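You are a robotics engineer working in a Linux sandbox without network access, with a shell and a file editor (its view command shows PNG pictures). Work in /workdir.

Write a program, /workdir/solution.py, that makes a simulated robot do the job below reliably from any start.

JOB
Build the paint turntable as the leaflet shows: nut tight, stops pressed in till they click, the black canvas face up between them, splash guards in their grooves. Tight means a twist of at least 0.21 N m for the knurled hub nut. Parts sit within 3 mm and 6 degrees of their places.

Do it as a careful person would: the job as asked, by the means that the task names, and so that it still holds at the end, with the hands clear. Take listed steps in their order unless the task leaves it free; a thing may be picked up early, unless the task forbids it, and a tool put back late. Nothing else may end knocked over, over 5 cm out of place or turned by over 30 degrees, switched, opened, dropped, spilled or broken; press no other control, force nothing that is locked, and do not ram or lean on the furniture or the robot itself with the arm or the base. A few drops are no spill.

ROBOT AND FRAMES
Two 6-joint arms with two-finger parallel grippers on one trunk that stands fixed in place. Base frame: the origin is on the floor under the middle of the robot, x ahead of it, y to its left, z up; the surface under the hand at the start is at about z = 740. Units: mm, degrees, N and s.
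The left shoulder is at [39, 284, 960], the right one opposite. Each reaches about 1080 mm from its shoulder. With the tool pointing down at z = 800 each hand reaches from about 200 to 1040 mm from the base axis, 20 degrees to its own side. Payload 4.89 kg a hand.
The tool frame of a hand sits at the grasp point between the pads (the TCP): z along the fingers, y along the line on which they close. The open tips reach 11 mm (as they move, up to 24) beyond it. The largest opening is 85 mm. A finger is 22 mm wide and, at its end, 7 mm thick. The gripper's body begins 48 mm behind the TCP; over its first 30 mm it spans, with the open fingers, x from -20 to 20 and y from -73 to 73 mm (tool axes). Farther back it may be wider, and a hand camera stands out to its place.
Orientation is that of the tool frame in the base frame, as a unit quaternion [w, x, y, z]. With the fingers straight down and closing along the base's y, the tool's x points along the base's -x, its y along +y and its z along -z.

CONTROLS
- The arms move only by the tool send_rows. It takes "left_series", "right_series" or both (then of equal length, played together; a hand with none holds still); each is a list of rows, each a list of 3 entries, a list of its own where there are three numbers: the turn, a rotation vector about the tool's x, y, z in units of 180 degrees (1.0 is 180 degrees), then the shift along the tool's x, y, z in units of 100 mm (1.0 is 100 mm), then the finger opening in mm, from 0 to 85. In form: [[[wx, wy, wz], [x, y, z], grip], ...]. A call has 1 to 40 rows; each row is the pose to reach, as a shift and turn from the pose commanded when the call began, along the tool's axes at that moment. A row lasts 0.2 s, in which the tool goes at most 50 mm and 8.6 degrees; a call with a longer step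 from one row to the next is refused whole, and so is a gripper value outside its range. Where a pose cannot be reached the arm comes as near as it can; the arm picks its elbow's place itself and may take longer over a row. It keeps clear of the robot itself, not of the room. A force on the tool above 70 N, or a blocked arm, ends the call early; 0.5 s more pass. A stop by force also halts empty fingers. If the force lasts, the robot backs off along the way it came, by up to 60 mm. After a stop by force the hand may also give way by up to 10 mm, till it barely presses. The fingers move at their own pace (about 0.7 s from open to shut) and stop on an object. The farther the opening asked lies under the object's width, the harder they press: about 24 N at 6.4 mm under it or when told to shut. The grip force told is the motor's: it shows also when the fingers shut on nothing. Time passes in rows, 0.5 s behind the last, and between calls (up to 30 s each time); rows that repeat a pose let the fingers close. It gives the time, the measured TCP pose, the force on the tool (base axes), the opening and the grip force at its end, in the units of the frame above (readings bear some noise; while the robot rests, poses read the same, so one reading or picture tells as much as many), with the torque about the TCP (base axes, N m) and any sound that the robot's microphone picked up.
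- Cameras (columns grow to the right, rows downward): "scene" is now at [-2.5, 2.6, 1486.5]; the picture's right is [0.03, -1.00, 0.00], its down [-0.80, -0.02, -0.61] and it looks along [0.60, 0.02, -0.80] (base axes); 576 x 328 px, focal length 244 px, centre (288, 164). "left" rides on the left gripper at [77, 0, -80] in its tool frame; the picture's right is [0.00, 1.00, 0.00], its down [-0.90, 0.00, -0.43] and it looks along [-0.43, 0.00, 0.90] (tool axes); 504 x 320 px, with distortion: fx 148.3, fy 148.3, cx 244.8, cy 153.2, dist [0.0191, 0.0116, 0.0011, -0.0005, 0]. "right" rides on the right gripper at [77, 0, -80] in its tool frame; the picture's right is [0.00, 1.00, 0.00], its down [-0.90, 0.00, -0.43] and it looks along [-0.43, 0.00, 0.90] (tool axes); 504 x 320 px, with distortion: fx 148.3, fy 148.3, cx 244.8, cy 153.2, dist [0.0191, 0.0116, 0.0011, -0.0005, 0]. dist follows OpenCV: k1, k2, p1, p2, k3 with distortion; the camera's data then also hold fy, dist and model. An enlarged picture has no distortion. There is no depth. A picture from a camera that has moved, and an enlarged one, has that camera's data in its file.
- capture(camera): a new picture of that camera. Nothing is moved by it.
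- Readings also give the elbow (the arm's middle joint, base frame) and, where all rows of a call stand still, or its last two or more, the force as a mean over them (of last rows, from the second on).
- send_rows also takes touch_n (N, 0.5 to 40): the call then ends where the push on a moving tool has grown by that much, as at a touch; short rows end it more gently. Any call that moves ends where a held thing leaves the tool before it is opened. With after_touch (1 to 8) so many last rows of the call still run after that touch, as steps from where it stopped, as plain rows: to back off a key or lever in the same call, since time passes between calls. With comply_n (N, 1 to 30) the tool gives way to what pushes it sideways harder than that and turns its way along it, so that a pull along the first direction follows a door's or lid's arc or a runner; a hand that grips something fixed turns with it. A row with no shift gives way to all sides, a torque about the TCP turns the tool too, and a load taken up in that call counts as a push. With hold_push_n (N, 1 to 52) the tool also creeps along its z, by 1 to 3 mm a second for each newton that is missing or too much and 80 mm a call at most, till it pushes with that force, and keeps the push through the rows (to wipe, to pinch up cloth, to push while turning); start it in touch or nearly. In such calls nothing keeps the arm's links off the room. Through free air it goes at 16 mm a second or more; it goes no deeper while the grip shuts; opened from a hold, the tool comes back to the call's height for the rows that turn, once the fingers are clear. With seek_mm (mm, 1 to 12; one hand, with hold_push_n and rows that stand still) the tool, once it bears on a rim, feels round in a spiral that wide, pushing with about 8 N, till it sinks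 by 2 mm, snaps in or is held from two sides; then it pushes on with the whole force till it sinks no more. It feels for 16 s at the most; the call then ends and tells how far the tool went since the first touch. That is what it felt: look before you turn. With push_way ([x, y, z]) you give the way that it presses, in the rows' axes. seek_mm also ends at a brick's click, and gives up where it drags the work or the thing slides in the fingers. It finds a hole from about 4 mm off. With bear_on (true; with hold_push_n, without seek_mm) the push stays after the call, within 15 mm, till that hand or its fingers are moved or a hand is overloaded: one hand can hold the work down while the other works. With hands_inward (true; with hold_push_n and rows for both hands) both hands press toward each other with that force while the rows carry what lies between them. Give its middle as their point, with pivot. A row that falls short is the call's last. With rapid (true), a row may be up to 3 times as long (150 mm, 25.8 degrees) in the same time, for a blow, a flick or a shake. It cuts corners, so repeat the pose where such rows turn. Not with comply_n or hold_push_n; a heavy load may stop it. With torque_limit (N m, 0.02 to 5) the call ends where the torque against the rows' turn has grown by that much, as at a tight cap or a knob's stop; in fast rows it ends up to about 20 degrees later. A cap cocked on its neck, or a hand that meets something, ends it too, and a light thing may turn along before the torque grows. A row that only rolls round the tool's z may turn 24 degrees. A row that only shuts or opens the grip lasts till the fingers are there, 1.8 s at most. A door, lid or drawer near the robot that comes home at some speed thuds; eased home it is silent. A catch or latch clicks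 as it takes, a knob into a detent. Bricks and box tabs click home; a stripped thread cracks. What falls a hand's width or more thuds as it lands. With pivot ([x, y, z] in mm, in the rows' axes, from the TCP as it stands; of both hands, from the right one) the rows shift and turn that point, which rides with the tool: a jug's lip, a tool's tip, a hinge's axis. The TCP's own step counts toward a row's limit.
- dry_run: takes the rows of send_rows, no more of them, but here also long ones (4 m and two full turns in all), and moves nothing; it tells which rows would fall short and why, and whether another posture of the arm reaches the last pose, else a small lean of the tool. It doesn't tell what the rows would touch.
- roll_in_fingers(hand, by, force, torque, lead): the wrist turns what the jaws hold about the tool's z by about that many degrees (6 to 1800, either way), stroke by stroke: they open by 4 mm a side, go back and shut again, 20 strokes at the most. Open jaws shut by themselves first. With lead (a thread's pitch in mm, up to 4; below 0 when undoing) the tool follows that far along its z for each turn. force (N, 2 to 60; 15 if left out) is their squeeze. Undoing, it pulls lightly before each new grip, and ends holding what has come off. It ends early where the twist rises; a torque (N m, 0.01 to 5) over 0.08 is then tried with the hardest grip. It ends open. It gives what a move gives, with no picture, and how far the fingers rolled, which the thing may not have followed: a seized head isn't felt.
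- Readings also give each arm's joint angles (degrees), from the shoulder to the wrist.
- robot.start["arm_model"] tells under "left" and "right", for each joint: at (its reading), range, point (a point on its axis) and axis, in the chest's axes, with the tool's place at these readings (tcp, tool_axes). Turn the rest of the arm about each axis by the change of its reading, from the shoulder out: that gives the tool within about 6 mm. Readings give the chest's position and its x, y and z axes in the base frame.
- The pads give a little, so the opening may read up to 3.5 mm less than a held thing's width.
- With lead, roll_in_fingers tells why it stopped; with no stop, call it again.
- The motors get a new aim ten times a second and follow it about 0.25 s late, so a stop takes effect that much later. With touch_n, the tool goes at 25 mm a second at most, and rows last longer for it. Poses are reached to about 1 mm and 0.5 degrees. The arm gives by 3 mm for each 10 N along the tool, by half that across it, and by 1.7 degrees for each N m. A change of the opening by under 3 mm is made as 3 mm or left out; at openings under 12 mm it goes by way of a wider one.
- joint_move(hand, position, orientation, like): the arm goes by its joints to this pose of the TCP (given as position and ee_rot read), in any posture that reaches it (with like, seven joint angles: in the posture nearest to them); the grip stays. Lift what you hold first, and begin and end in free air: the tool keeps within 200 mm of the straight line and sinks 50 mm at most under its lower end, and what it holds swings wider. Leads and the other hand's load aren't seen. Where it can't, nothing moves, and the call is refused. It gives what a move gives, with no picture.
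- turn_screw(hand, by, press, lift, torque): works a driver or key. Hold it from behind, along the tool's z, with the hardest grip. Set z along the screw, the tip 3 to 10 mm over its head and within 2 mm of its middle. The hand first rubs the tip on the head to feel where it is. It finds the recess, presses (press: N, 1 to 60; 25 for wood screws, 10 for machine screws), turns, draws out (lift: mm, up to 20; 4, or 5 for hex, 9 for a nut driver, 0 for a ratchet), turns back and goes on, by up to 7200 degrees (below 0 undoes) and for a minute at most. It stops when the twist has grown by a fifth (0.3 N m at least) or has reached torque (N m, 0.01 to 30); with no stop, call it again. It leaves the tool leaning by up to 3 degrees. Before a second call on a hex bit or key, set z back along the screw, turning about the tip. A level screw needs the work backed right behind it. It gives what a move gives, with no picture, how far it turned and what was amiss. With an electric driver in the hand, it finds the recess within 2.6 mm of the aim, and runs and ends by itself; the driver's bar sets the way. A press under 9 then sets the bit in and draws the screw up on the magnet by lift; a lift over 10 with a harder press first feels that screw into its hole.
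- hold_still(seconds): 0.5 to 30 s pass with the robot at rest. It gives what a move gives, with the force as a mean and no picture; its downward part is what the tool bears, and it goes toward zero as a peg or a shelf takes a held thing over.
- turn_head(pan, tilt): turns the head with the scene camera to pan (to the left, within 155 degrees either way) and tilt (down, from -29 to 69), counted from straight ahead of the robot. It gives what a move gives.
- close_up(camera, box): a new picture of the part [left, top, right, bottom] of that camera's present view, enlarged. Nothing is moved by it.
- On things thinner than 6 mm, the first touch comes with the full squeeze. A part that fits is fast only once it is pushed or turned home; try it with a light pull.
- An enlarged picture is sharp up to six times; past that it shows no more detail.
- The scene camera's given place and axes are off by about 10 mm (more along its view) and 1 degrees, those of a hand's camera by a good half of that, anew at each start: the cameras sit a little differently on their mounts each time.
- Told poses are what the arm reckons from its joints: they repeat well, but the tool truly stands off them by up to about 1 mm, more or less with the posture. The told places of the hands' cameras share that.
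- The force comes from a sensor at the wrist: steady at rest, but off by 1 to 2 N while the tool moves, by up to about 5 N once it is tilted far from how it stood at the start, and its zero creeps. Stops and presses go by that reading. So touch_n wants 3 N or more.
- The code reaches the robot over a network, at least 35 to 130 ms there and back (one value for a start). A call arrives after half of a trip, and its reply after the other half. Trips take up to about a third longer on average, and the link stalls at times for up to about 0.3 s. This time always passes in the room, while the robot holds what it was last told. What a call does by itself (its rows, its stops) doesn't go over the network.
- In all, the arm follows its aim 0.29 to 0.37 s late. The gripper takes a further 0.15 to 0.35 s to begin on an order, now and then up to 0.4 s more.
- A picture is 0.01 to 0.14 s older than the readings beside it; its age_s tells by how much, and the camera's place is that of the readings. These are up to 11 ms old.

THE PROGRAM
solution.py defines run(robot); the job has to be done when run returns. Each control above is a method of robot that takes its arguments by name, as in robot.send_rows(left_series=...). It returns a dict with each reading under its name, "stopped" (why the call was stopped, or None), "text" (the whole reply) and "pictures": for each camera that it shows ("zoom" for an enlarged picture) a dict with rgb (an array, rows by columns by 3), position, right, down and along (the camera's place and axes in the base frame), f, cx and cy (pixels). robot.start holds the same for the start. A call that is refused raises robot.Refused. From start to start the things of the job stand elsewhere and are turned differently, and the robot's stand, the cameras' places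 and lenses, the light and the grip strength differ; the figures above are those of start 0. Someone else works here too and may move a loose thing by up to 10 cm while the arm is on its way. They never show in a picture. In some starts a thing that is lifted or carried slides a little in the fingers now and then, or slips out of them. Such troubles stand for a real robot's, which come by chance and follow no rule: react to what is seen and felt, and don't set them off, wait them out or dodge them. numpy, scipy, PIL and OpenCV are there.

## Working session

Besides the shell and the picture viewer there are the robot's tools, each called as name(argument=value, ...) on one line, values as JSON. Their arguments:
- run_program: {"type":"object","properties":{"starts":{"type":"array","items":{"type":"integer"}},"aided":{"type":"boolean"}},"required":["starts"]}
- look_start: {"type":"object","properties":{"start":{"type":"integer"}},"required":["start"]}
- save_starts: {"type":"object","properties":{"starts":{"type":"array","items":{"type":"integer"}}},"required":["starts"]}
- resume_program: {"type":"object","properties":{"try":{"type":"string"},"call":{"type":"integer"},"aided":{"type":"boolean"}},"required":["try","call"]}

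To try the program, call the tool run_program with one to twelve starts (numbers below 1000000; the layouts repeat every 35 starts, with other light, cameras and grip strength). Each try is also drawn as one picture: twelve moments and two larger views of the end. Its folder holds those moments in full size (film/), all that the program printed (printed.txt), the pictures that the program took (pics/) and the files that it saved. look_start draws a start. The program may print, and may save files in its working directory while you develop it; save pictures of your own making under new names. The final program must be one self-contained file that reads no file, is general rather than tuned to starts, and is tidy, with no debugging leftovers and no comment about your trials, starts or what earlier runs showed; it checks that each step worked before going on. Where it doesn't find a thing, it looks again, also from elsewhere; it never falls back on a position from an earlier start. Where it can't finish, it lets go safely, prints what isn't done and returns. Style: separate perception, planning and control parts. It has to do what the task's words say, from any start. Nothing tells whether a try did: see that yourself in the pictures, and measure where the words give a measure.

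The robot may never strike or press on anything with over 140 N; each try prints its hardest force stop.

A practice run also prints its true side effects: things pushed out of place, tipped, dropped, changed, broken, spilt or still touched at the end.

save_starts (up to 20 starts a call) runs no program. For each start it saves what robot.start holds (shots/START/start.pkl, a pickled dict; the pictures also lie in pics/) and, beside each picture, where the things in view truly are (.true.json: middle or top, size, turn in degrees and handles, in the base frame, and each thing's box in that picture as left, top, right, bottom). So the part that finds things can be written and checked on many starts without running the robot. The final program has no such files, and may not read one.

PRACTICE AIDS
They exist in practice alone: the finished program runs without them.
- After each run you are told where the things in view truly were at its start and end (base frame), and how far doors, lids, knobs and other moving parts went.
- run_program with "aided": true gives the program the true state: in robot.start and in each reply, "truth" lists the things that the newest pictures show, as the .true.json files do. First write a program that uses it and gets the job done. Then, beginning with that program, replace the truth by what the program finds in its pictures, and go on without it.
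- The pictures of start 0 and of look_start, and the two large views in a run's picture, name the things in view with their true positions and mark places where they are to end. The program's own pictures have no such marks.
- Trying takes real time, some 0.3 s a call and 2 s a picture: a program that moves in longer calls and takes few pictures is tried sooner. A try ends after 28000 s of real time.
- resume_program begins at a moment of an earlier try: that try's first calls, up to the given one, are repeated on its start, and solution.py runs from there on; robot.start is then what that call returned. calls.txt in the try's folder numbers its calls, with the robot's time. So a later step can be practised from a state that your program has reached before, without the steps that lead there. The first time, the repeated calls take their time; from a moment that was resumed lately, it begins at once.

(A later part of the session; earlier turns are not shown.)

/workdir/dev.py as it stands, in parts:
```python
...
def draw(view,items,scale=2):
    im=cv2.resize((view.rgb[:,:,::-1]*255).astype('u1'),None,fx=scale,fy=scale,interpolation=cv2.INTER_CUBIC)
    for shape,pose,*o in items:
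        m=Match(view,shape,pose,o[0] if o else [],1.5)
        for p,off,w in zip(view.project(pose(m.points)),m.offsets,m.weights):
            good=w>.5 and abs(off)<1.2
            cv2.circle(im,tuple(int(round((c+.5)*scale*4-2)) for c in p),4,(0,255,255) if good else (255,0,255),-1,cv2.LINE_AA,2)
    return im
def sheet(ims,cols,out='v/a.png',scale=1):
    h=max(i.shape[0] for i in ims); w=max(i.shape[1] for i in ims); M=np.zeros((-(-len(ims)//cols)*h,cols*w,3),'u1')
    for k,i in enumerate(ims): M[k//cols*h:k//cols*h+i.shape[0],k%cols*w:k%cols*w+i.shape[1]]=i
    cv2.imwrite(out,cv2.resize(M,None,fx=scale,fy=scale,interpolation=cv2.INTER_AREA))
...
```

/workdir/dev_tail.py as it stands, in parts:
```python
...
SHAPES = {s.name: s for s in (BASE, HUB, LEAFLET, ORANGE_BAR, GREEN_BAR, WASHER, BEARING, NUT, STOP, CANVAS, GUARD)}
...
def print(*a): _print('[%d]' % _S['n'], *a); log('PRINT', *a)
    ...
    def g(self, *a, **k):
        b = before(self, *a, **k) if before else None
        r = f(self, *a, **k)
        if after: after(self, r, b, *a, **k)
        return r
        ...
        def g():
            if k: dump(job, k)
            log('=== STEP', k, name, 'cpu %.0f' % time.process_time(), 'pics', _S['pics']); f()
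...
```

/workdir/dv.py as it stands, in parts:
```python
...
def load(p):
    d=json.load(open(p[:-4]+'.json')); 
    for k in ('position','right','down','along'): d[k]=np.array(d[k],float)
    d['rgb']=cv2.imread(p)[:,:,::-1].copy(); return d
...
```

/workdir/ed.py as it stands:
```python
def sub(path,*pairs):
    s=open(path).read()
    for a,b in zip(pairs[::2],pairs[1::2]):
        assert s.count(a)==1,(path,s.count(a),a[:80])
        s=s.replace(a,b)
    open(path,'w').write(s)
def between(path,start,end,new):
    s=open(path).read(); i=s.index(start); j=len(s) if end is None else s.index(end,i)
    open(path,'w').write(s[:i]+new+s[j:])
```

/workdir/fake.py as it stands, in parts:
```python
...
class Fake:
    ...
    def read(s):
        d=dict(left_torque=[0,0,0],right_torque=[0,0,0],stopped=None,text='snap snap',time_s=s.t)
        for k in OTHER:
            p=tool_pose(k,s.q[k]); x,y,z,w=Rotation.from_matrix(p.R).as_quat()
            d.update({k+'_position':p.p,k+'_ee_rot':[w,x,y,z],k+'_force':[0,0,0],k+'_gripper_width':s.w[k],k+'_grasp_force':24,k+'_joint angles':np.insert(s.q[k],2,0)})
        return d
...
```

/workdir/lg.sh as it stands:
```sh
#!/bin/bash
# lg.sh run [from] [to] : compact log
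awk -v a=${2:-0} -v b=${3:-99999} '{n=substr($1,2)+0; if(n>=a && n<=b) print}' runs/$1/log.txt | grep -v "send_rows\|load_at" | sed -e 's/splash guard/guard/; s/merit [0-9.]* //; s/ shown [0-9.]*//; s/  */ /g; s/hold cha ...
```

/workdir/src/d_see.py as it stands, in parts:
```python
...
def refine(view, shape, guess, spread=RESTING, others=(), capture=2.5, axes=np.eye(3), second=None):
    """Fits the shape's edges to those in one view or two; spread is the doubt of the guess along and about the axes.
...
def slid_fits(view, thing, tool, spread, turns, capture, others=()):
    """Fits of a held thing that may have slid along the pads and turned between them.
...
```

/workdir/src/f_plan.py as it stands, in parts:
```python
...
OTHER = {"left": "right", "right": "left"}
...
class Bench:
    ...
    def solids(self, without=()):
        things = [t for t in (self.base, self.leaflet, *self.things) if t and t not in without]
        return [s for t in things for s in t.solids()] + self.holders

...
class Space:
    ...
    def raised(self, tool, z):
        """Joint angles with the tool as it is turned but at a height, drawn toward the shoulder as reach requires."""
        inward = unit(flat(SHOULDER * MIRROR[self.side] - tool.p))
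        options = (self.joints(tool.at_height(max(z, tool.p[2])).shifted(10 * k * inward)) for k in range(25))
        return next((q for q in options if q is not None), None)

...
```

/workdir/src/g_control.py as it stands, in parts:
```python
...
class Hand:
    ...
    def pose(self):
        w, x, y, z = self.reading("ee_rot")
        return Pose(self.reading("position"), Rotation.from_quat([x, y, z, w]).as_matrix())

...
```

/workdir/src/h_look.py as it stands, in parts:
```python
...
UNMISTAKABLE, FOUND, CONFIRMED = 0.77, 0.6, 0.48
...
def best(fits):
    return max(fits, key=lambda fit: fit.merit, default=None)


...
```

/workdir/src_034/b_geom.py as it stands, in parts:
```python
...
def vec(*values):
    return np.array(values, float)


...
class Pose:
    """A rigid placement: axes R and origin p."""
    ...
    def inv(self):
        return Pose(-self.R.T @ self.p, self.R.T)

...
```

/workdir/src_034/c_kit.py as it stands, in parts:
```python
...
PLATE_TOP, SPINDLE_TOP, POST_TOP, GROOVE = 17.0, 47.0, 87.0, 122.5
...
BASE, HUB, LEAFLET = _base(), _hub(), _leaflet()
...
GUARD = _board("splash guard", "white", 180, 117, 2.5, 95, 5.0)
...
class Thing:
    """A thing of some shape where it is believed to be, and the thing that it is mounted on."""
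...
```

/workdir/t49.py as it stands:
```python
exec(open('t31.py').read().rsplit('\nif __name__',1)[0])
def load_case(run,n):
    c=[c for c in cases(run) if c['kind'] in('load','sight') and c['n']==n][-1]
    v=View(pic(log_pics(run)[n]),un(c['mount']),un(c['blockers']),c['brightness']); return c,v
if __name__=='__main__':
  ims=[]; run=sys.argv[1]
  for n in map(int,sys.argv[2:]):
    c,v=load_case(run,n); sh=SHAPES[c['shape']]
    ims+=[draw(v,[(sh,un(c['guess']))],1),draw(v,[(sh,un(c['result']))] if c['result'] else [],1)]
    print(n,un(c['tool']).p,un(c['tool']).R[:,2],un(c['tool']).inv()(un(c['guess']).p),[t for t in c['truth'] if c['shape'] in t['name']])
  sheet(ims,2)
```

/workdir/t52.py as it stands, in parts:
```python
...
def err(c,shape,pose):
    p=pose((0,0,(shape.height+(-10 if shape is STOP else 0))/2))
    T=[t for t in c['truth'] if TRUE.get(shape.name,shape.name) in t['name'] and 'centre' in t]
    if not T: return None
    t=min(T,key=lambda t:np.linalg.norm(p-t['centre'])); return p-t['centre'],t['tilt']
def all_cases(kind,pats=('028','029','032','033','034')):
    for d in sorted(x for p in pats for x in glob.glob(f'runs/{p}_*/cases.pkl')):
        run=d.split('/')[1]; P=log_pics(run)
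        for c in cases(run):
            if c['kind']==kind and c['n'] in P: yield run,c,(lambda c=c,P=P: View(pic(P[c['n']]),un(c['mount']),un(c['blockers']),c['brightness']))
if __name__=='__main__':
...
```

View /workdir/runs/035_start52/film.png

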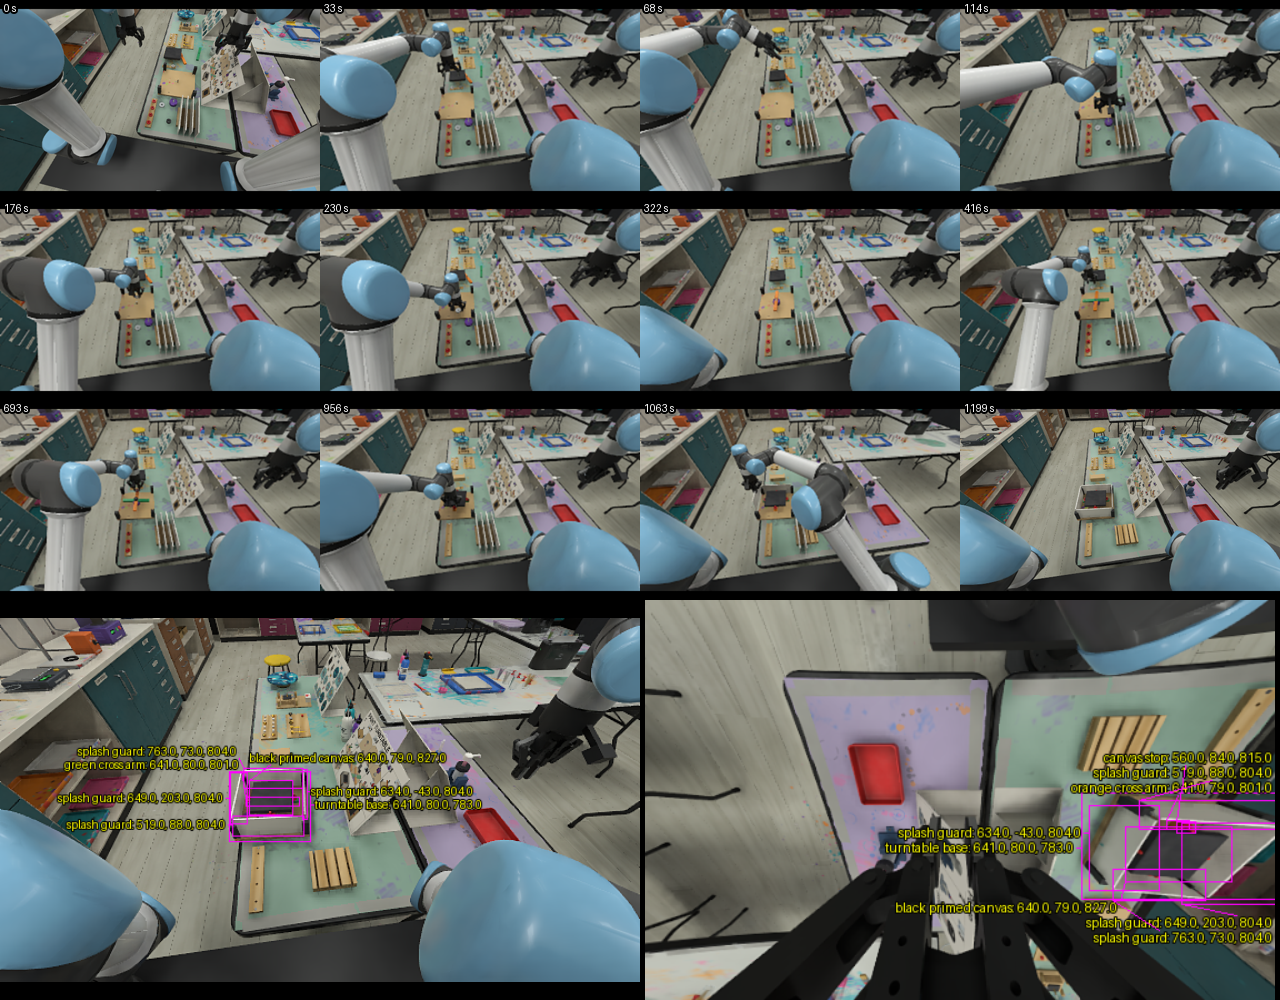

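```bash
cd /workdir && ./lg.sh 035_start18 335 468 220 | cut -c1-200
```

```text
[336 863s] plan guard right cost 1.0 wide 22 
[337 863s] sight r guard sup 0.99 col 0.89 n 118 (1 fits) moved [2.17 0.58] -0.2 | err [1.1 1.8 0.5] yaw -0.2 tt 0
[340 868s] seize r guard True width 4.8 force 25.6 tool [ 343.7 -121.1 842.5] [ 0. -0.01 -1. ]
[343 876s] sight r base sup 0.95 col 0.09 n 153 (1 fits) moved [ 0.05 -0.68] 0.0 | err [0.5 1.3 0.5] yaw -0.2 tt 0
[347 887s] load r guard sup 0.78 col 0.70 n 171 (60 fits) hc [0.67 0.19 0.43] [-0.07 0.03 0. ] | err [ 0.8 0.8 -0.8] yaw -0.1 tt 0
[349 893s] at rest [ 0.8 0.2 -0.7] [-0.04, 0.13, 0.02] before ([0.6, 0.4, -0.7], [-0.07, 0.1, 0.03]) tool [639.1 113.9 927.1]
[351 896s] at rest [ 1.2 -0.1 3.1] [-0.04, 0.35, 0.06] before ([1.3, -0.4, 3.1], [-0.03, 0.37, 0.07]) tool [639.6 113.8 921.8]
[353 904s] at rest [ 0.5 -0.1 -0.9] [-0.14, 0.11, 0.07] before ([0.7, -0.3, -0.8], [-0.11, 0.13, 0.07]) tool [638.5 113.3 920.4]
[355 907s] at rest [5.1 0. 5. ] [-0.17, 0.26, 0.1] before ([5.1, 0.2, 5.3], [-0.21, 0.27, 0.11]) tool [640.9 112.8 916.2]
[355 907s] dip False
[355 907s] lower False off [ 1.34 -1.12 62.24]
[358 910s] sight r base sup 0.94 col 0.09 n 161 (1 fits) moved [ 0.04 -0.09] -0.0 | err [0.6 1.2 0.5] yaw -0.2 tt 0
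[362 922s] load r guard sup 0.74 col 0.83 n 173 (60 fits) hc [3.66 0.29 0.53] [-0.09 2.74 0.01] | err [0.6 0. 0. ] yaw -0.1 tt 3
[365 928s] at rest [ 0.7 0.3 -1.4] [-0.05, 0.1, 0.04] before ([0.7, 0.1, -1.4], [-0.03, 0.1, 0.04]) tool [639.5 113.4 926.9]
[367 931s] at rest [-0.9 -0.3 0.9] [-0.07, -0.1, 0.08] before ([-2.2, -1.0, 1.8], [-0.09, -0.03, 0.12]) tool [639.4 113.4 921. ]
[369 940s] at rest [-2.6 0.2 0.6] [-0.1, 0.08, 0.0] before ([-2.6, 0.1, 0.5], [-0.12, 0.09, -0.01]) tool [639.6 112.9 920.6]
[371 948s] at rest [-1.8 -0.6 0.2] [-0.08, 0.13, -0.02] before ([-1.8, -0.5, 0.1], [-0.1, 0.13, -0.03]) tool [639.9 113. 920.7]
[373 957s] at rest [-0.7 0. -0.5] [-0.1, 0.0, 0.0] before ([-0.5, 0.0, -0.6], [-0.12, 0.02, -0.01]) tool [639.9 113.2 920.6]
[375 960s] at rest [-5. -0.3 4.1] [-0.09, -0.03, -0.01] before ([-5.3, -0.5, 4.3], [-0.07, -0.08, -0.01]) tool [637.5 113.6 915.5]
[375 960s] dip False
[375 960s] lower False off [-1.34 -0.41 62.02]
[378 963s] sight r base sup 0.90 col 1.00 n 188 (1 fits) moved [-0.31 0.36] 0.0 | err [0.3 1.6 0.5] yaw -0.2 tt 0
[383 975s] load r guard sup 0.73 col 0.83 n 172 (60 fits) hc [-3.41 0.3 -1.01] [ 0.02 -2.85 0.01] | err [0.8 1. 0.1] yaw 0.4 tt 3
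[387 982s] at rest [ 0.4 0.6 -1.4] [-0.1, 0.06, 0.03] before ([0.4, 0.7, -1.5], [-0.12, 0.06, 0.03]) tool [639.5 113.5 926.9]
[389 984s] at rest [ 0.5 0.4 -1.1] [-0.11, 0.09, 0.02] before ([0.6, 0.3, -1.1], [-0.11, 0.1, 0.01]) tool [639.3 113.3 919.8]
[389 984s] dip True
[390 989s] lower True off [ 0.15 -0.46 -0.22]
[393 992s] sight r guard sup 0.98 col 0.96 n 120 (1 fits) moved [ 0.72 -0.56] -0.1 | err [1.5 0.5 0.5] yaw -0.3 tt 0
[394 997s] plan guard right cost 1.1 wide 22 
[395 997s] sight r guard sup 0.99 col 0.99 n 120 (1 fits) moved [ 2.37 -0.39] -0.0 | err [1.1 1.7 0.5] yaw -0.2 tt 0
[398 1002s] seize r guard True width 4.8 force 26.0 tool [344. -86.3 842.2] [ 0. 0. -1.]
[401 1011s] sight r base sup 0.92 col 1.00 n 161 (1 fits) moved [-0.09 -0.35] -0.0 | err [0.2 1.2 0.5] yaw -0.3 tt 0
[407 1030s] load r guard sup 0.71 col 0.96 n 169 (60 fits) hc [ 9. -0.05 -1.06] [-0.02 0.35 -0.16] | err [ 0.1 -7.9 1.6] yaw 0.5 tt 0
[411 1038s] at rest [ 0.5 0.3 -1.8] [-0.09, 0.07, 0.03] before ([0.4, 0.6, -1.7], [-0.12, 0.06, 0.02]) tool [532.8 -17.6 925.2]
[413 1041s] at rest [ 0.5 -0.1 2.1] [0.18, 0.09, 0.06] before ([0.3, -0.2, 2.2], [0.17, 0.08, 0.06]) tool [533.3 -17.3 920. ]
[415 1049s] at rest [ 0.8 0.2 -0.4] [0.05, 0.07, 0.01] before ([0.9, -0.1, -0.2], [0.06, 0.06, -0.01]) tool [532.9 -17.4 919.1]
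[417 1052s] at rest [ 0.3 -0.6 2.3] [0.23, 0.06, 0.06] before ([0.3, -1.1, 2.4], [0.26, 0.05, 0.06]) tool [533.2 -17.5 912.8]
[417 1052s] dip False
[417 1052s] lower False off [ 0.77 0.22 60.89]
[420 1055s] sight r base sup 0.92 col 1.00 n 169 (1 fits) moved [0.11 0.13] -0.0 | err [0.3 1.3 0.5] yaw -0.3 tt 0
[425 1071s] load r guard sup 0.88 col 0.07 n 154 (60 fits) hc [-14.63 -0.24 -1.16] [ 0.09 -4.47 0.03] | err [1. 1.2 0.7] yaw -0.2 tt 4
[430 1090s] load r guard sup 0.88 col 0.85 n 153 (2 fits) hc [-0.18 0. 0.28] [0. 0.13 0.03] | err [0.5 1.4 0.6] yaw -0.3 tt 0
[433 1093s] at rest [ 0.3 0.5 -1.1] [-0.1, 0.04, 0.02] before ([0.2, 0.3, -1.2], [-0.08, 0.02, 0.02]) tool [532.5 -23. 925.8]
[435 1096s] at rest [ 0.9 -1.9 1.9] [0.14, 0.0, 0.04] before ([0.7, -2.0, 1.7], [0.16, 0.01, 0.03]) tool [532.4 -23.6 920. ]
[437 1104s] at rest [ 0.8 -2.7 -1.6] [-0.28, 0.04, 0.03] before ([0.7, -2.7, -1.3], [-0.28, 0.01, 0.02]) tool [532.4 -23.5 919.2]
[439 1107s] at rest [ 0.4 -0.4 -0.9] [-0.06, 0.02, 0.04] before ([0.5, -0.4, -0.9], [-0.09, 0.05, 0.04]) tool [532.5 -24.1 912.2]
[439 1107s] dip True
[440 1112s] lower True off [ 0.67 -1.74 0.08]
[443 1115s] sight r guard sup 0.98 col 0.96 n 120 (1 fits) moved [ 0.32 -0.07] -0.1 | err [0.1 1.8 0.5] yaw -0.4 tt 0
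[445 1128s] plan guard left cost 0.3 wide 22 
[446 1128s] sight l guard sup 0.84 col 0.90 n 159 (1 fits) moved [ 0.46 -0.55] 0.0 | err [0.7 1.4 0.5] yaw -0.1 tt 0
[448 1132s] seize l guard True width 4.8 force 26.1 tool [344.1 -51. 842.6] [ 0. -0. -1.]
[452 1140s] sight l base sup 0.88 col 0.75 n 128 (1 fits) moved [-0.2 -0.69] 0.2 | err [0.1 0.6 0.5] yaw -0.0 tt 0
[456 1152s] load l guard sup 0.88 col 0.90 n 153 (2 fits) hc [ 0.87 -0.1 -1.15] [-0.04 -0.07 0.01] | err [0.3 0.5 0.9] yaw 0.1 tt 0
[460 1156s] at rest [ 0.1 0.5 -0.4] [-0.04, 0.02, 0.03] before ([0.4, 0.7, -0.8], [-0.07, 0.05, 0.03]) tool [ 639.6 -131.8 925.4]
[462 1159s] at rest [ 0.1 0.3 -0.7] [-0.06, 0.01, -0.01] before ([0.0, 0.4, -0.8], [-0.07, -0.01, -0.01]) tool [ 639.5 -131.8 919.1]
[462 1159s] dip True
[463 1163s] lower True off [ 0.29 -0.38 0.92]
[466 1166s] sight l guard sup 0.80 col 0.70 n 169 (1 fits) moved [1.03 0.2 ] 0.1 | err [0.1 1.3 0.5] yaw 0.1 tt 0
[468 1175s] END cpu 109 pics 108
```

```bash
cd /workdir && cat > t57.py <<'EOF'
exec(open('t52.py').read().rsplit('\nif __name__',1)[0])
ims=[]; rows=[]
for run,c,view in all_cases('load',sys.argv[1:]):
    sh=SHAPES[c['shape']]
    if sh is not GUARD: continue
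    v=view(); o=un(c['others']); base=o[0].pose.raised(-PLATE_TOP/2); g=Thing(GUARD,un(c['guess'])); tool=un(c['tool'])
    posts=refine(v,BASE,base,vec(2,2,2,.2,.2,.2),o[len(BASE.solids):]+g.solids())
    if posts.support>CONFIRMED: v.camera=base@posts.pose.inv()@v.camera
    ip=vec(8,.05,8,.05,10,.05); fit=refine(v,GUARD,g.pose,ip,o,4.0,tool.R)
    E=lambda f:(tool.R.T@err(c,sh,f.pose)[0])[[0,2]].round(1)
    if err(c,sh,g.pose) is None: continue
    s='%s %d true tilt %s guess %s fit %s sup %.2f col %.2f'%(run,c['n'],err(c,sh,g.pose)[1],(tool.R.T@err(c,sh,g.pose)[0])[[0,2]].round(1),E(fit),fit.support,fit.colour)
    if fit.support<0.75:
        F=slid_fits(v,g,tool,ip,range(-16,17,4),5.0,o); a=best(F); b=max(F,key=lambda f:f.support)
        s+=' | merit pick %s sup %.2f col %.2f | sup pick %s sup %.2f col %.2f'%(E(a),a.support,a.colour,E(b),b.support,b.colour)
        ims+=[draw(v,[(sh,fit.pose,o)],1),draw(v,[(sh,a.pose,o)],1)]
    if fit.support<0.75 or np.abs(E(fit)).max()>2: print(s,flush=True)
if ims: sheet(ims[-8:],2)
EOF
(timeout 560 python3 t57.py 028 032 033 > f0.txt 2>&1 & timeout 560 python3 t57.py 034 035 > f1.txt 2>&1; wait); cat f0.txt f1.txt
```

```text
028_start0 333 true tilt 0 guess [-0.3 -0.1] fit [-2.3 -5. ] sup 0.85 col 0.36
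028_start0 344 true tilt 1 guess [ 0.4 -1. ] fit [-0.1  2.2] sup 0.85 col 0.53
028_start0 382 true tilt 2 guess [ 0.8 -4.2] fit [ 2.3 -1.1] sup 0.78 col 0.58
028_start0 393 true tilt 0 guess [ 0.1 -1.1] fit [-1.5 -4.8] sup 0.84 col 0.62
028_start0 412 true tilt 2 guess [-1.2 -3.8] fit [-2.  -6.5] sup 0.83 col 0.61
028_start0 422 true tilt 0 guess [ 1.2 -0. ] fit [0.2 4.1] sup 0.83 col 0.56
028_start1 342 true tilt 0 guess [-0.1  0.4] fit [-1.6 -4.4] sup 1.00 col 0.63
028_start1 361 true tilt 0 guess [0.  0.5] fit [1.2 3.9] sup 0.84 col 0.40
028_start1 384 true tilt 1 guess [-0.4 -0.2] fit [0.8 3.2] sup 0.84 col 0.51
028_start1 405 true tilt 0 guess [-1.2 -1.6] fit [ 5.6 16.8] sup 0.49 col 0.71 | merit pick [ 4.3 14.8] sup 0.54 col 0.73 | sup pick [34.4 18.9] sup 0.55 col 0.61
028_start10 348 true tilt 0 guess [-0.8  0.8] fit [-2.3 -5.5] sup 0.92 col 0.54
028_start10 387 true tilt 0 guess [-0.5 -0.4] fit [ 1.7 -4.6] sup 0.74 col 0.56 | merit pick [ 0.9 -5.3] sup 0.76 col 0.57 | sup pick [ -1.8 -10.1] sup 0.79 col 0.51
028_start10 407 true tilt 0 guess [-0.7 -0.4] fit [-4.5 12.9] sup 0.39 col 0.64 | merit pick [ 3.9 10.7] sup 0.40 col 0.69 | sup pick [22.6 12.3] sup 0.46 col 0.52
028_start12 342 true tilt 2 guess [-1.7 -4.9] fit [ 1.  13.2] sup 0.64 col 0.62 | merit pick [ 2.4 16.1] sup 0.64 col 0.64 | sup pick [ 2.2 15.3] sup 0.64 col 0.61
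028_start12 354 true tilt 1 guess [-1.6 -0.8] fit [-1.  -3.7] sup 0.97 col 0.64
028_start12 366 true tilt 1 guess [-1.7  0.9] fit [ 0.9 15.3] sup 0.35 col 0.62 | merit pick [ 3.8 21. ] sup 0.38 col 0.63 | sup pick [ 3.8 21. ] sup 0.38 col 0.63
028_start12 375 true tilt 1 guess [-2.2  0.4] fit [ 1.8 19. ] sup 0.37 col 0.54 | merit pick [ 2.3 20.4] sup 0.38 col 0.52 | sup pick [ 4.4 23.7] sup 0.40 col 0.48
028_start12 403 true tilt 3 guess [-3.3 -5.6] fit [-2.1 -4.6] sup 1.00 col 0.58
028_start12 414 true tilt 1 guess [-1.9 -0.4] fit [-1.8 -3.1] sup 1.00 col 0.48
028_start12 427 true tilt 1 guess [-2.6  1.1] fit [-5.3 -9.8] sup 0.97 col 0.63
028_start12 446 true tilt 1 guess [-2.  -0.3] fit [ 0.2 -7.2] sup 0.87 col 0.39
028_start12 471 true tilt 1 guess [-2.3  0.8] fit [-0.1  5.1] sup 0.34 col 0.35 | merit pick [5.6 5. ] sup 0.66 col 0.32 | sup pick [5.6 5. ] sup 0.66 col 0.32
028_start12 481 true tilt 1 guess [-2.6 -0.5] fit [ 0.6 -6.5] sup 0.85 col 0.44
028_start12 491 true tilt 1 guess [-2.4  1. ] fit [ 2.9 15.5] sup 0.32 col 0.48 | merit pick [ 5.1 19.7] sup 0.35 col 0.49 | sup pick [ 6.1 20.6] sup 0.35 col 0.48
028_start12 501 true tilt 1 guess [-2.1  0.3] fit [ 3.6 12.6] sup 0.30 col 0.39 | merit pick [ 3.3 24.4] sup 0.35 col 0.53 | sup pick [ 3.3 24.4] sup 0.35 col 0.53
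028_start12 513 true tilt 3 guess [-3.3 -5.2] fit [ 0.2 12. ] sup 0.35 col 0.48 | merit pick [ 5.8 -3.7] sup 0.43 col 0.42 | sup pick [ 5.8 -3.7] sup 0.43 col 0.42
028_start12 524 true tilt 1 guess [-2.5 -0. ] fit [-2.1 -5.9] sup 0.96 col 0.57
028_start12 535 true tilt 1 guess [-2.7  1.2] fit [ 0.2 11.8] sup 0.39 col 0.44 | merit pick [ 1.6 13.6] sup 0.41 col 0.48 | sup pick [ 3.7 14.2] sup 0.42 col 0.44
```

```bash
cd /workdir && sed -i "s/if c\['kind'\]==kind and c\['n'\] in P: yield run,c,(lambda c=c,P=P: View(pic(P\[c\['n'\]\])/if c['kind']==kind: yield run,c,(lambda c=c,P=P: View(pic(P[max(k for k in P if k<=c['n'])])/" t52.py && (timeout 560 python3 t57.py 032 033 > f0.txt 2>&1 ; timeout 560 python3 t57.py 034 035 > f1.txt 2>&1; wait); cat f0.txt f1.txt
```

```text
032_start2 350 true tilt 0 guess [-0.1 -0. ] fit [-3.2 -2.3] sup 0.40 col 0.06 | merit pick [-0.9 -5.6] sup 0.60 col 0.77 | sup pick [-0.9 -5.6] sup 0.60 col 0.77
032_start2 373 true tilt 0 guess [-2.2  0.6] fit [-5.  -3.2] sup 0.35 col 0.12 | merit pick [-4.7 -7.3] sup 0.59 col 0.70 | sup pick [-4.7 -7.3] sup 0.59 col 0.70
032_start2 395 true tilt 0 guess [-1.3 -0.5] fit [-1.8 -5. ] sup 0.63 col 0.90 | merit pick [-1.8 -5. ] sup 0.63 col 0.90 | sup pick [-1.8 -5. ] sup 0.63 col 0.90
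032_start2 416 true tilt 0 guess [-2.  -0.3] fit [-4.6 -7.2] sup 0.63 col 0.62 | merit pick [-4.6 -7.2] sup 0.64 col 0.63 | sup pick [-4.6 -7.2] sup 0.64 col 0.63
032_start5 343 true tilt 0 guess [-1.  -0.1] fit [ 1. -4.] sup 0.77 col 0.00
032_start5 368 true tilt 0 guess [-0.  -0.1] fit [-0.2  1.7] sup 0.68 col 0.73 | merit pick [-0.3  1.7] sup 0.69 col 0.73 | sup pick [-0.3  1.7] sup 0.69 col 0.73
032_start5 387 true tilt 0 guess [-0.4 -0.3] fit [1.  1.6] sup 0.68 col 0.92 | merit pick [1.2 1.5] sup 0.68 col 0.92 | sup pick [1.2 1.5] sup 0.68 col 0.92
032_start5 409 true tilt 0 guess [-0.2  0.4] fit [ 1.7 -3.5] sup 0.59 col 0.01 | merit pick [-0.1 -3.4] sup 0.36 col 0.32 | sup pick [ 1.7 -3.6] sup 0.59 col 0.01
032_start6 335 true tilt 0 guess [ 0.8 -1.1] fit [3.  2.8] sup 0.60 col 0.12 | merit pick [5.9 4.2] sup 0.94 col 0.87 | sup pick [5.9 4.2] sup 0.94 col 0.87
032_start6 357 true tilt 0 guess [-1.5 -0.3] fit [-2.   3.2] sup 0.59 col 0.01 | merit pick [7.5 4.2] sup 0.65 col 0.42 | sup pick [3.  3.2] sup 0.70 col 0.01
032_start6 381 true tilt 0 guess [0.2 0.4] fit [3.4 3.4] sup 0.68 col 0.28 | merit pick [5.8 4.5] sup 0.91 col 0.78 | sup pick [5.8 4.5] sup 0.91 col 0.78
032_start6 402 true tilt 0 guess [-0.5 -0.5] fit [-1.2 -0.6] sup 0.59 col 0.00 | merit pick [3.8 1.5] sup 0.95 col 0.48 | sup pick [3.8 1.5] sup 0.95 col 0.48
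033_start7 359 true tilt 0 guess [-0.7  0.1] fit [2.3 0.2] sup 0.23 col 0.14 | merit pick [-6.3 10.3] sup 0.95 col 0.86 | sup pick [-6.3 10.3] sup 0.95 col 0.86
033_start7 380 true tilt 0 guess [-1.4  0.4] fit [-4.5 -1.6] sup 0.33 col 0.00 | merit pick [-8.9 12.6] sup 0.94 col 0.60 | sup pick [-8.9 12.6] sup 0.94 col 0.60
033_start7 400 true tilt 0 guess [-0.4  0.6] fit [0.2 1.7] sup 0.18 col 0.17 | merit pick [-5.6 10.7] sup 0.93 col 0.86 | sup pick [-5.6 10.7] sup 0.93 col 0.86
033_start7 422 true tilt 2 guess [ 0.2 -0. ] fit [2.5 4. ] sup 0.22 col 0.26 | merit pick [-6.  10.5] sup 0.94 col 0.78 | sup pick [-6.  10.5] sup 0.94 col 0.78
033_start7 439 true tilt 0 guess [1.3 0.6] fit [5.  2.1] sup 0.22 col 0.17 | merit pick [-5.4 11.1] sup 0.97 col 0.81 | sup pick [-5.4 11.1] sup 0.97 col 0.81
033_start7 458 true tilt 0 guess [ 1.2 -0.2] fit [2.7 0.9] sup 0.18 col 0.05 | merit pick [-5.  10.8] sup 0.96 col 0.69 | sup pick [-5.  10.8] sup 0.96 col 0.69
033_start7 475 true tilt 3 guess [ 0.5 -2.3] fit [3.6 0.3] sup 0.22 col 0.17 | merit pick [-5.3 10.8] sup 0.94 col 0.81 | sup pick [-5.3 10.8] sup 0.94 col 0.81
033_start7 492 true tilt 1 guess [0.1 1. ] fit [-2.4  4.6] sup 0.27 col 0.20 | merit pick [-5.3 11. ] sup 0.92 col 0.88 | sup pick [-5.3 11. ] sup 0.92 col 0.88
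033_start7 511 true tilt 0 guess [ 0.5 -0.7] fit [4.1 0.1] sup 0.21 col 0.22 | merit pick [-5.1 10.7] sup 0.92 col 0.86 | sup pick [-5.1 10.7] sup 0.92 col 0.86
033_start7 529 true tilt 1 guess [ 0.  -0.1] fit [4.8 0.9] sup 0.21 col 0.17 | merit pick [-5.1 10.5] sup 0.91 col 0.82 | sup pick [-5.1 10.5] sup 0.91 col 0.82
033_start7 542 true tilt 1 guess [-0.2 -1. ] fit [-8.3  0.5] sup 0.32 col 0.00 | merit pick [-7.1 10.8] sup 0.96 col 0.40 | sup pick [-7.1 10.8] sup 0.96 col 0.40
033_start7 551 true tilt 0 guess [-0.9 -1.6] fit [-8.6 -0.2] sup 0.32 col 0.00 | merit pick [-7.3 11.2] sup 0.88 col 0.51 | sup pick [-7.3 11.2] sup 0.88 col 0.51
033_start7 569 true tilt 1 guess [-0.2  0.2] fit [2.  2.4] sup 0.20 col 0.09 | merit pick [-5.8 11.3] sup 0.93 col 0.72 | sup pick [-5.8 11.3] sup 0.93 col 0.72
033_start7 585 true tilt 0 guess [1.3 0.8] fit [4.8 3.2] sup 0.20 col 0.05 | merit pick [-5.7 11. ] sup 0.94 col 0.68 | sup pick [-5.7 11. ] sup 0.94 col 0.68
033_start7 599 true tilt 1 guess [1.1 0.4] fit [3.3 2.5] sup 0.18 col 0.02 | merit pick [-5.8 10.7] sup 0.93 col 0.62 | sup pick [-5.8 10.7] sup 0.93 col 0.62
033_start7 617 true tilt 2 guess [-0.6 -1.4] fit [0.1 0.9] sup 0.17 col 0.17 | merit pick [-6.1 10.5] sup 0.96 col 0.83 | sup pick [-6.1 10.5] sup 0.96 col 0.83
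033_start7 640 true tilt 0 guess [ 1.6 -0. ] fit [3.4 2.2] sup 0.16 col 0.17 | merit pick [-5.2 10.9] sup 0.94 col 0.81 | sup pick [-5.2 10.9] sup 0.94 col 0.81
033_start7 657 true tilt 0 guess [ 0.2 -0.1] fit [0.7 3.5] sup 0.19 col 0.05 | merit pick [-5.9 11.1] sup 0.94 col 0.76 | sup pick [-5.9 11.1] sup 0.94 col 0.76
033_start7 675 true tilt 0 guess [ 1.2 -0.5] fit [3.3 0.7] sup 0.19 col 0.08 | merit pick [-5.4 10.7] sup 0.95 col 0.75 | sup pick [-5.4 10.7] sup 0.95 col 0.75
033_start7 696 true tilt 0 guess [ 0.7 -1.1] fit [1.7 0. ] sup 0.20 col 0.10 | merit pick [-5.2 10.3] sup 0.94 col 0.73 | sup pick [-5.2 10.3] sup 0.94 col 0.73
034_start46 333 true tilt 0 guess [-0.5 -0.3] fit [-0.9  3.6] sup 0.75 col 0.02
034_start46 355 true tilt 0 guess [ 0.2 -0.2] fit [-4.7  1.8] sup 0.36 col 0.00 | merit pick [0.6 8. ] sup 0.90 col 0.46 | sup pick [0.6 8. ] sup 0.90 col 0.46
034_start46 380 true tilt 0 guess [0.4 0.2] fit [-0.9  2.5] sup 0.64 col 0.01 | merit pick [-0.8  3.7] sup 0.89 col 0.02 | sup pick [-0.8  3.7] sup 0.89 col 0.02
034_start46 400 true tilt 0 guess [0.4 0.1] fit [-3.9  2.3] sup 0.39 col 0.06 | merit pick [-1.5  7.8] sup 0.83 col 0.74 | sup pick [-1.5  7.8] sup 0.83 col 0.74
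034_start51 338 true tilt 0 guess [ 1.3 -0.4] fit [-4.3 -1.3] sup 0.28 col 0.39 | merit pick [ 8.6 12.6] sup 0.56 col 0.94 | sup pick [ 8.6 12.6] sup 0.56 col 0.94
034_start51 357 true tilt 0 guess [-0.2  0. ] fit [-0.8 -0.4] sup 0.13 col 0.12 | merit pick [-7.4 11.6] sup 0.29 col 0.38 | sup pick [-7.8 10.3] sup 0.37 col 0.11
034_start51 374 true tilt 2 guess [ 2.2 -0.7] fit [1.7 0.1] sup 0.14 col 0.08 | merit pick [-7.4 13. ] sup 0.38 col 0.47 | sup pick [-7.4 13. ] sup 0.38 col 0.47
034_start51 410 true tilt 0 guess [-0.9 -0.4] fit [-0.5 -0.6] sup 0.29 col 0.00 | merit pick [-5.1 -6.3] sup 0.31 col 0.07 | sup pick [-5.  -4.3] sup 0.32 col 0.00
034_start51 431 true tilt 0 guess [-0.9  0.8] fit [-4.   7.1] sup 0.25 col 0.10 | merit pick [ 1.6 -0.6] sup 0.23 col 0.23 | sup pick [-5.4 11.2] sup 0.28 col 0.09
034_start51 446 true tilt 4 guess [3.3 0.4] fit [2.7 1.5] sup 0.16 col 0.01 | merit pick [-5.1 -6. ] sup 0.25 col 0.11 | sup pick [-3.8 -7.8] sup 0.26 col 0.05
034_start51 464 true tilt 4 guess [4.1 0.3] fit [1.5 0.7] sup 0.19 col 0.33 | merit pick [14.7  8.8] sup 0.24 col 0.32 | sup pick [-0.7 -5. ] sup 0.29 col 0.15
034_start51 469 true tilt 0 guess [ 0.3 -0.4] fit [-1. -3.] sup 0.18 col 0.03 | merit pick [-2.8 -9.2] sup 0.24 col 0.17 | sup pick [-6.5 -7.7] sup 0.27 col 0.09
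035_start18 326 true tilt 1 guess [-0.8  0.3] fit [-3.   0.7] sup 0.53 col 0.65 | merit pick [-5.8  0.5] sup 0.96 col 0.94 | sup pick [-5.8  0.5] sup 0.96 col 0.94
035_start18 347 true tilt 0 guess [-1.4  0.3] fit [-5.1  2.2] sup 0.93 col 0.64
035_start18 362 true tilt 3 guess [-2.  -1.1] fit [-3.1 -0. ] sup 0.87 col 0.83
035_start18 383 true tilt 3 guess [0.4 0.5] fit [-3.5  0.1] sup 0.87 col 0.82
035_start18 407 true tilt 0 guess [-0.3 -0.5] fit [-1.1 -2.3] sup 0.62 col 0.13 | merit pick [ 2.6 -0.3] sup 0.90 col 0.96 | sup pick [ 2.6 -0.3] sup 0.90 col 0.96
035_start18 425 true tilt 4 guess [ 9.8 -0. ] fit [ 7.4 -2. ] sup 0.32 col 0.00 | merit pick [-1. -4.] sup 0.66 col 0.12 | sup pick [-1. -4.] sup 0.66 col 0.12
035_start18 430 true tilt 0 guess [-1.5 -0.8] fit [-2.4 -1.3] sup 0.59 col 0.00 | merit pick [-6.4 -2.2] sup 0.63 col 0.00 | sup pick [-6.4 -2.2] sup 0.63 col 0.00
035_start18 456 true tilt 0 guess [-1.3  0.3] fit [-2.5 -3.7] sup 0.84 col 0.90
035_start19 353 true tilt 0 guess [-1.5 -0.1] fit [ 0.5 -1.2] sup 0.37 col 0.08 | merit pick [6.  5.5] sup 0.85 col 0.01 | sup pick [5.8 5.5] sup 0.85 col 0.01
035_start19 383 true tilt 0 guess [-2.2 -0.6] fit [-0.   1.5] sup 0.37 col 0.13 | merit pick [4.1 7.4] sup 0.97 col 0.81 | sup pick [4.1 7.4] sup 0.97 col 0.81
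035_start19 406 true tilt 0 guess [-2.9  0.4] fit [-1.5  5.2] sup 0.56 col 0.87 | merit pick [4.3 6.4] sup 0.74 col 0.76 | sup pick [4.3 6.4] sup 0.74 col 0.76
035_start19 437 true tilt 1 guess [-0.6 -0. ] fit [-1.2 -7.7] sup 0.58 col 0.67 | merit pick [-0.6 -8. ] sup 0.61 col 0.67 | sup pick [-0.6 -8. ] sup 0.61 col 0.67
035_start49 325 true tilt 0 guess [0.4 0.2] fit [ 1.3 -3.4] sup 0.40 col 0.06 | merit pick [-2.4 -7.9] sup 0.95 col 0.78 | sup pick [-2.4 -7.9] sup 0.95 col 0.78
035_start49 345 true tilt 0 guess [-1.8 -0.3] fit [ 0.6 -5.4] sup 0.21 col 0.33 | merit pick [  1.4 -10.2] sup 0.56 col 0.74 | sup pick [  1.4 -10.2] sup 0.56 col 0.74
035_start49 366 true tilt 0 guess [-0.4 -0.2] fit [ 1.2 -6.2] sup 0.63 col 0.73 | merit pick [-0.  -7.2] sup 0.64 col 0.73 | sup pick [-0.  -7.2] sup 0.64 col 0.73
035_start49 387 true tilt 0 guess [-1.5  0.1] fit [-0.2 -4.9] sup 0.38 col 0.16 | merit pick [-8.2 -9.4] sup 0.65 col 0.74 | sup pick [-8.2 -9.4] sup 0.65 col 0.74
035_start52 398 true tilt 1 guess [-1.3 -3.5] fit [ 1.7 -4.3] sup 0.79 col 0.25
035_start52 423 true tilt 1 guess [-2.3  0. ] fit [ 0.6 -2.8] sup 0.78 col 0.92
035_start52 445 true tilt 0 guess [-0.4 -0.4] fit [-0.8 -0.7] sup 0.46 col 0.47 | merit pick [ 3.3 -0. ] sup 0.96 col 0.86 | sup pick [ 3.3 -0. ] sup 0.96 col 0.86
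```

View /workdir/v/a.png

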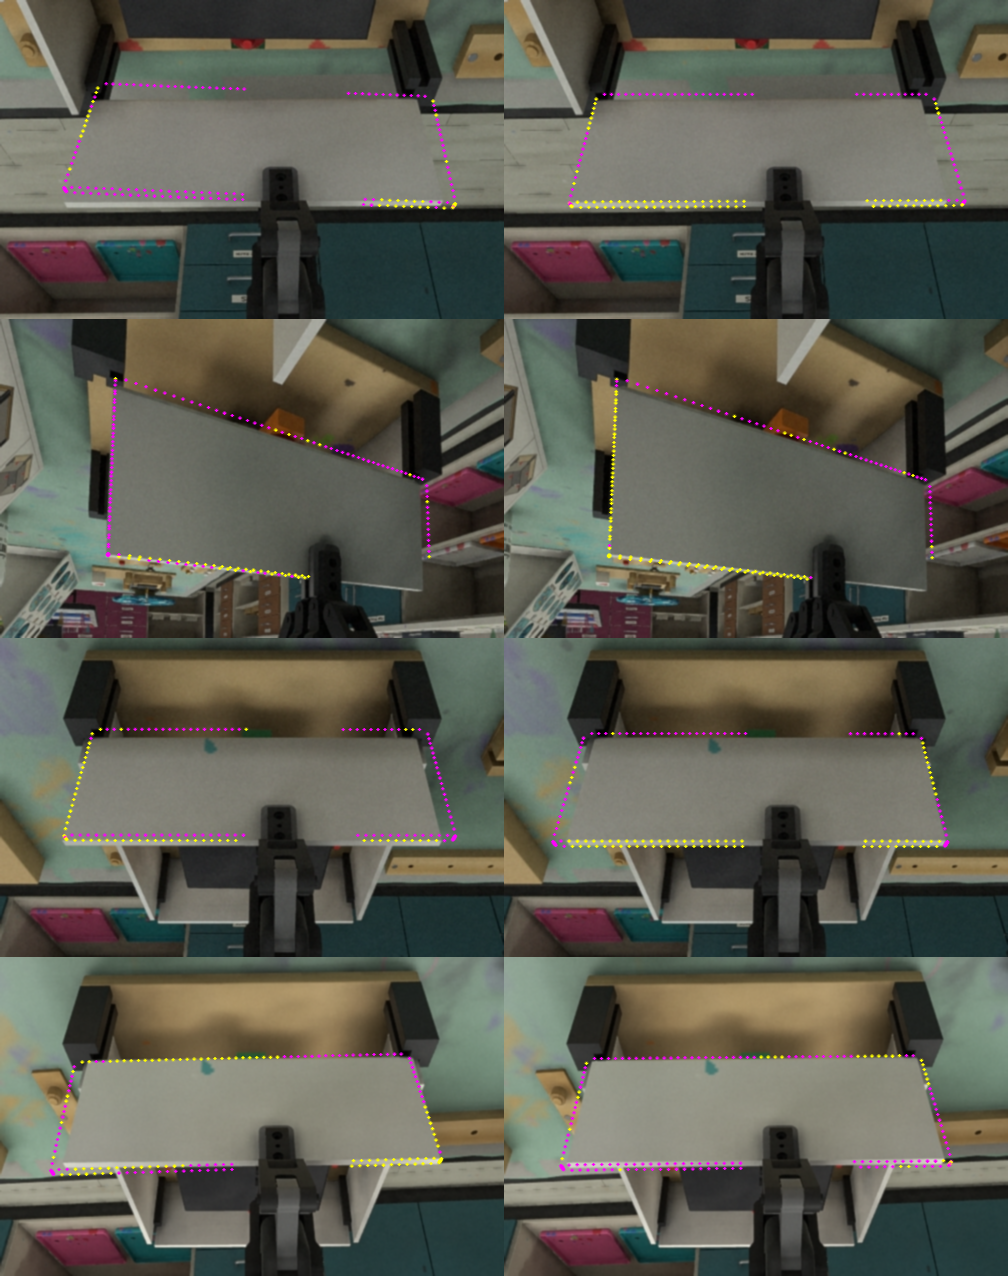

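```bash
cd /workdir && python3 - <<'EOF'
from ed import *
sub('t57.py',"    v=view(); o=","    import json; v=view(); st=json.load(open(sorted(glob.glob(f'runs/{run}/state_*.json'))[-1])); v.camera=v.told@Pose(*st['hands'][OTHER[c['side']]]['mount']); o=")
EOF
(timeout 560 python3 t57.py 032 033 > f0.txt 2>&1 & timeout 560 python3 t57.py 034 035 > f1.txt 2>&1; wait); cat f0.txt f1.txt; python3 t57.py 035_start18x 2>/dev/null
```

```text
032_start5 368 true tilt 0 guess [-0.  -0.1] fit [ 0.1 -1.1] sup 0.75 col 0.73 | merit pick [ 0.1 -1.1] sup 0.75 col 0.73 | sup pick [ 0.1 -1.1] sup 0.75 col 0.73
032_start6 357 true tilt 0 guess [-1.5 -0.3] fit [-0.8  0. ] sup 0.74 col 0.63 | merit pick [-0.8  0. ] sup 0.74 col 0.63 | sup pick [-0.8  0. ] sup 0.74 col 0.63
033_start7 380 true tilt 0 guess [-1.4  0.4] fit [-1.2 -0.5] sup 0.74 col 0.68 | merit pick [-1.2 -0.5] sup 0.74 col 0.68 | sup pick [-1.2 -0.5] sup 0.74 col 0.67
035_start18 347 true tilt 0 guess [-1.4  0.3] fit [-0.8  1. ] sup 0.75 col 0.72 | merit pick [-0.8  0.8] sup 0.78 col 0.70 | sup pick [-0.8  0.8] sup 0.78 col 0.70
035_start18 362 true tilt 3 guess [-2.  -1.1] fit [-0.6 -0. ] sup 0.74 col 0.83 | merit pick [-0.6 -0. ] sup 0.74 col 0.83 | sup pick [-0.6 -0. ] sup 0.74 col 0.83
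035_start18 383 true tilt 3 guess [0.4 0.5] fit [-0.7 -0.1] sup 0.72 col 0.83 | merit pick [-0.7 -0.1] sup 0.73 col 0.83 | sup pick [-0.7 -0.1] sup 0.73 col 0.83
035_start18 407 true tilt 0 guess [-0.3 -0.5] fit [-2.2 -0.7] sup 0.70 col 0.95 | merit pick [ 7.9 -1.6] sup 0.71 col 0.96 | sup pick [ 7.9 -1.6] sup 0.71 col 0.96
035_start18 425 true tilt 4 guess [ 9.8 -0. ] fit [12.5  0.4] sup 0.56 col 0.01 | merit pick [-1.2 -0.7] sup 0.88 col 0.07 | sup pick [-1.2 -0.6] sup 0.88 col 0.07
035_start49 345 true tilt 0 guess [-1.8 -0.3] fit [-0.7 -0.3] sup 0.65 col 0.85 | merit pick [-0.7 -0.3] sup 0.65 col 0.85 | sup pick [-0.7 -0.3] sup 0.65 col 0.85
035_start52 445 true tilt 0 guess [-0.4 -0.4] fit [-0.1 -0.4] sup 0.73 col 0.87 | merit pick [-0.1 -0.4] sup 0.74 col 0.87 | sup pick [-0.1 -0.4] sup 0.74 col 0.87
```

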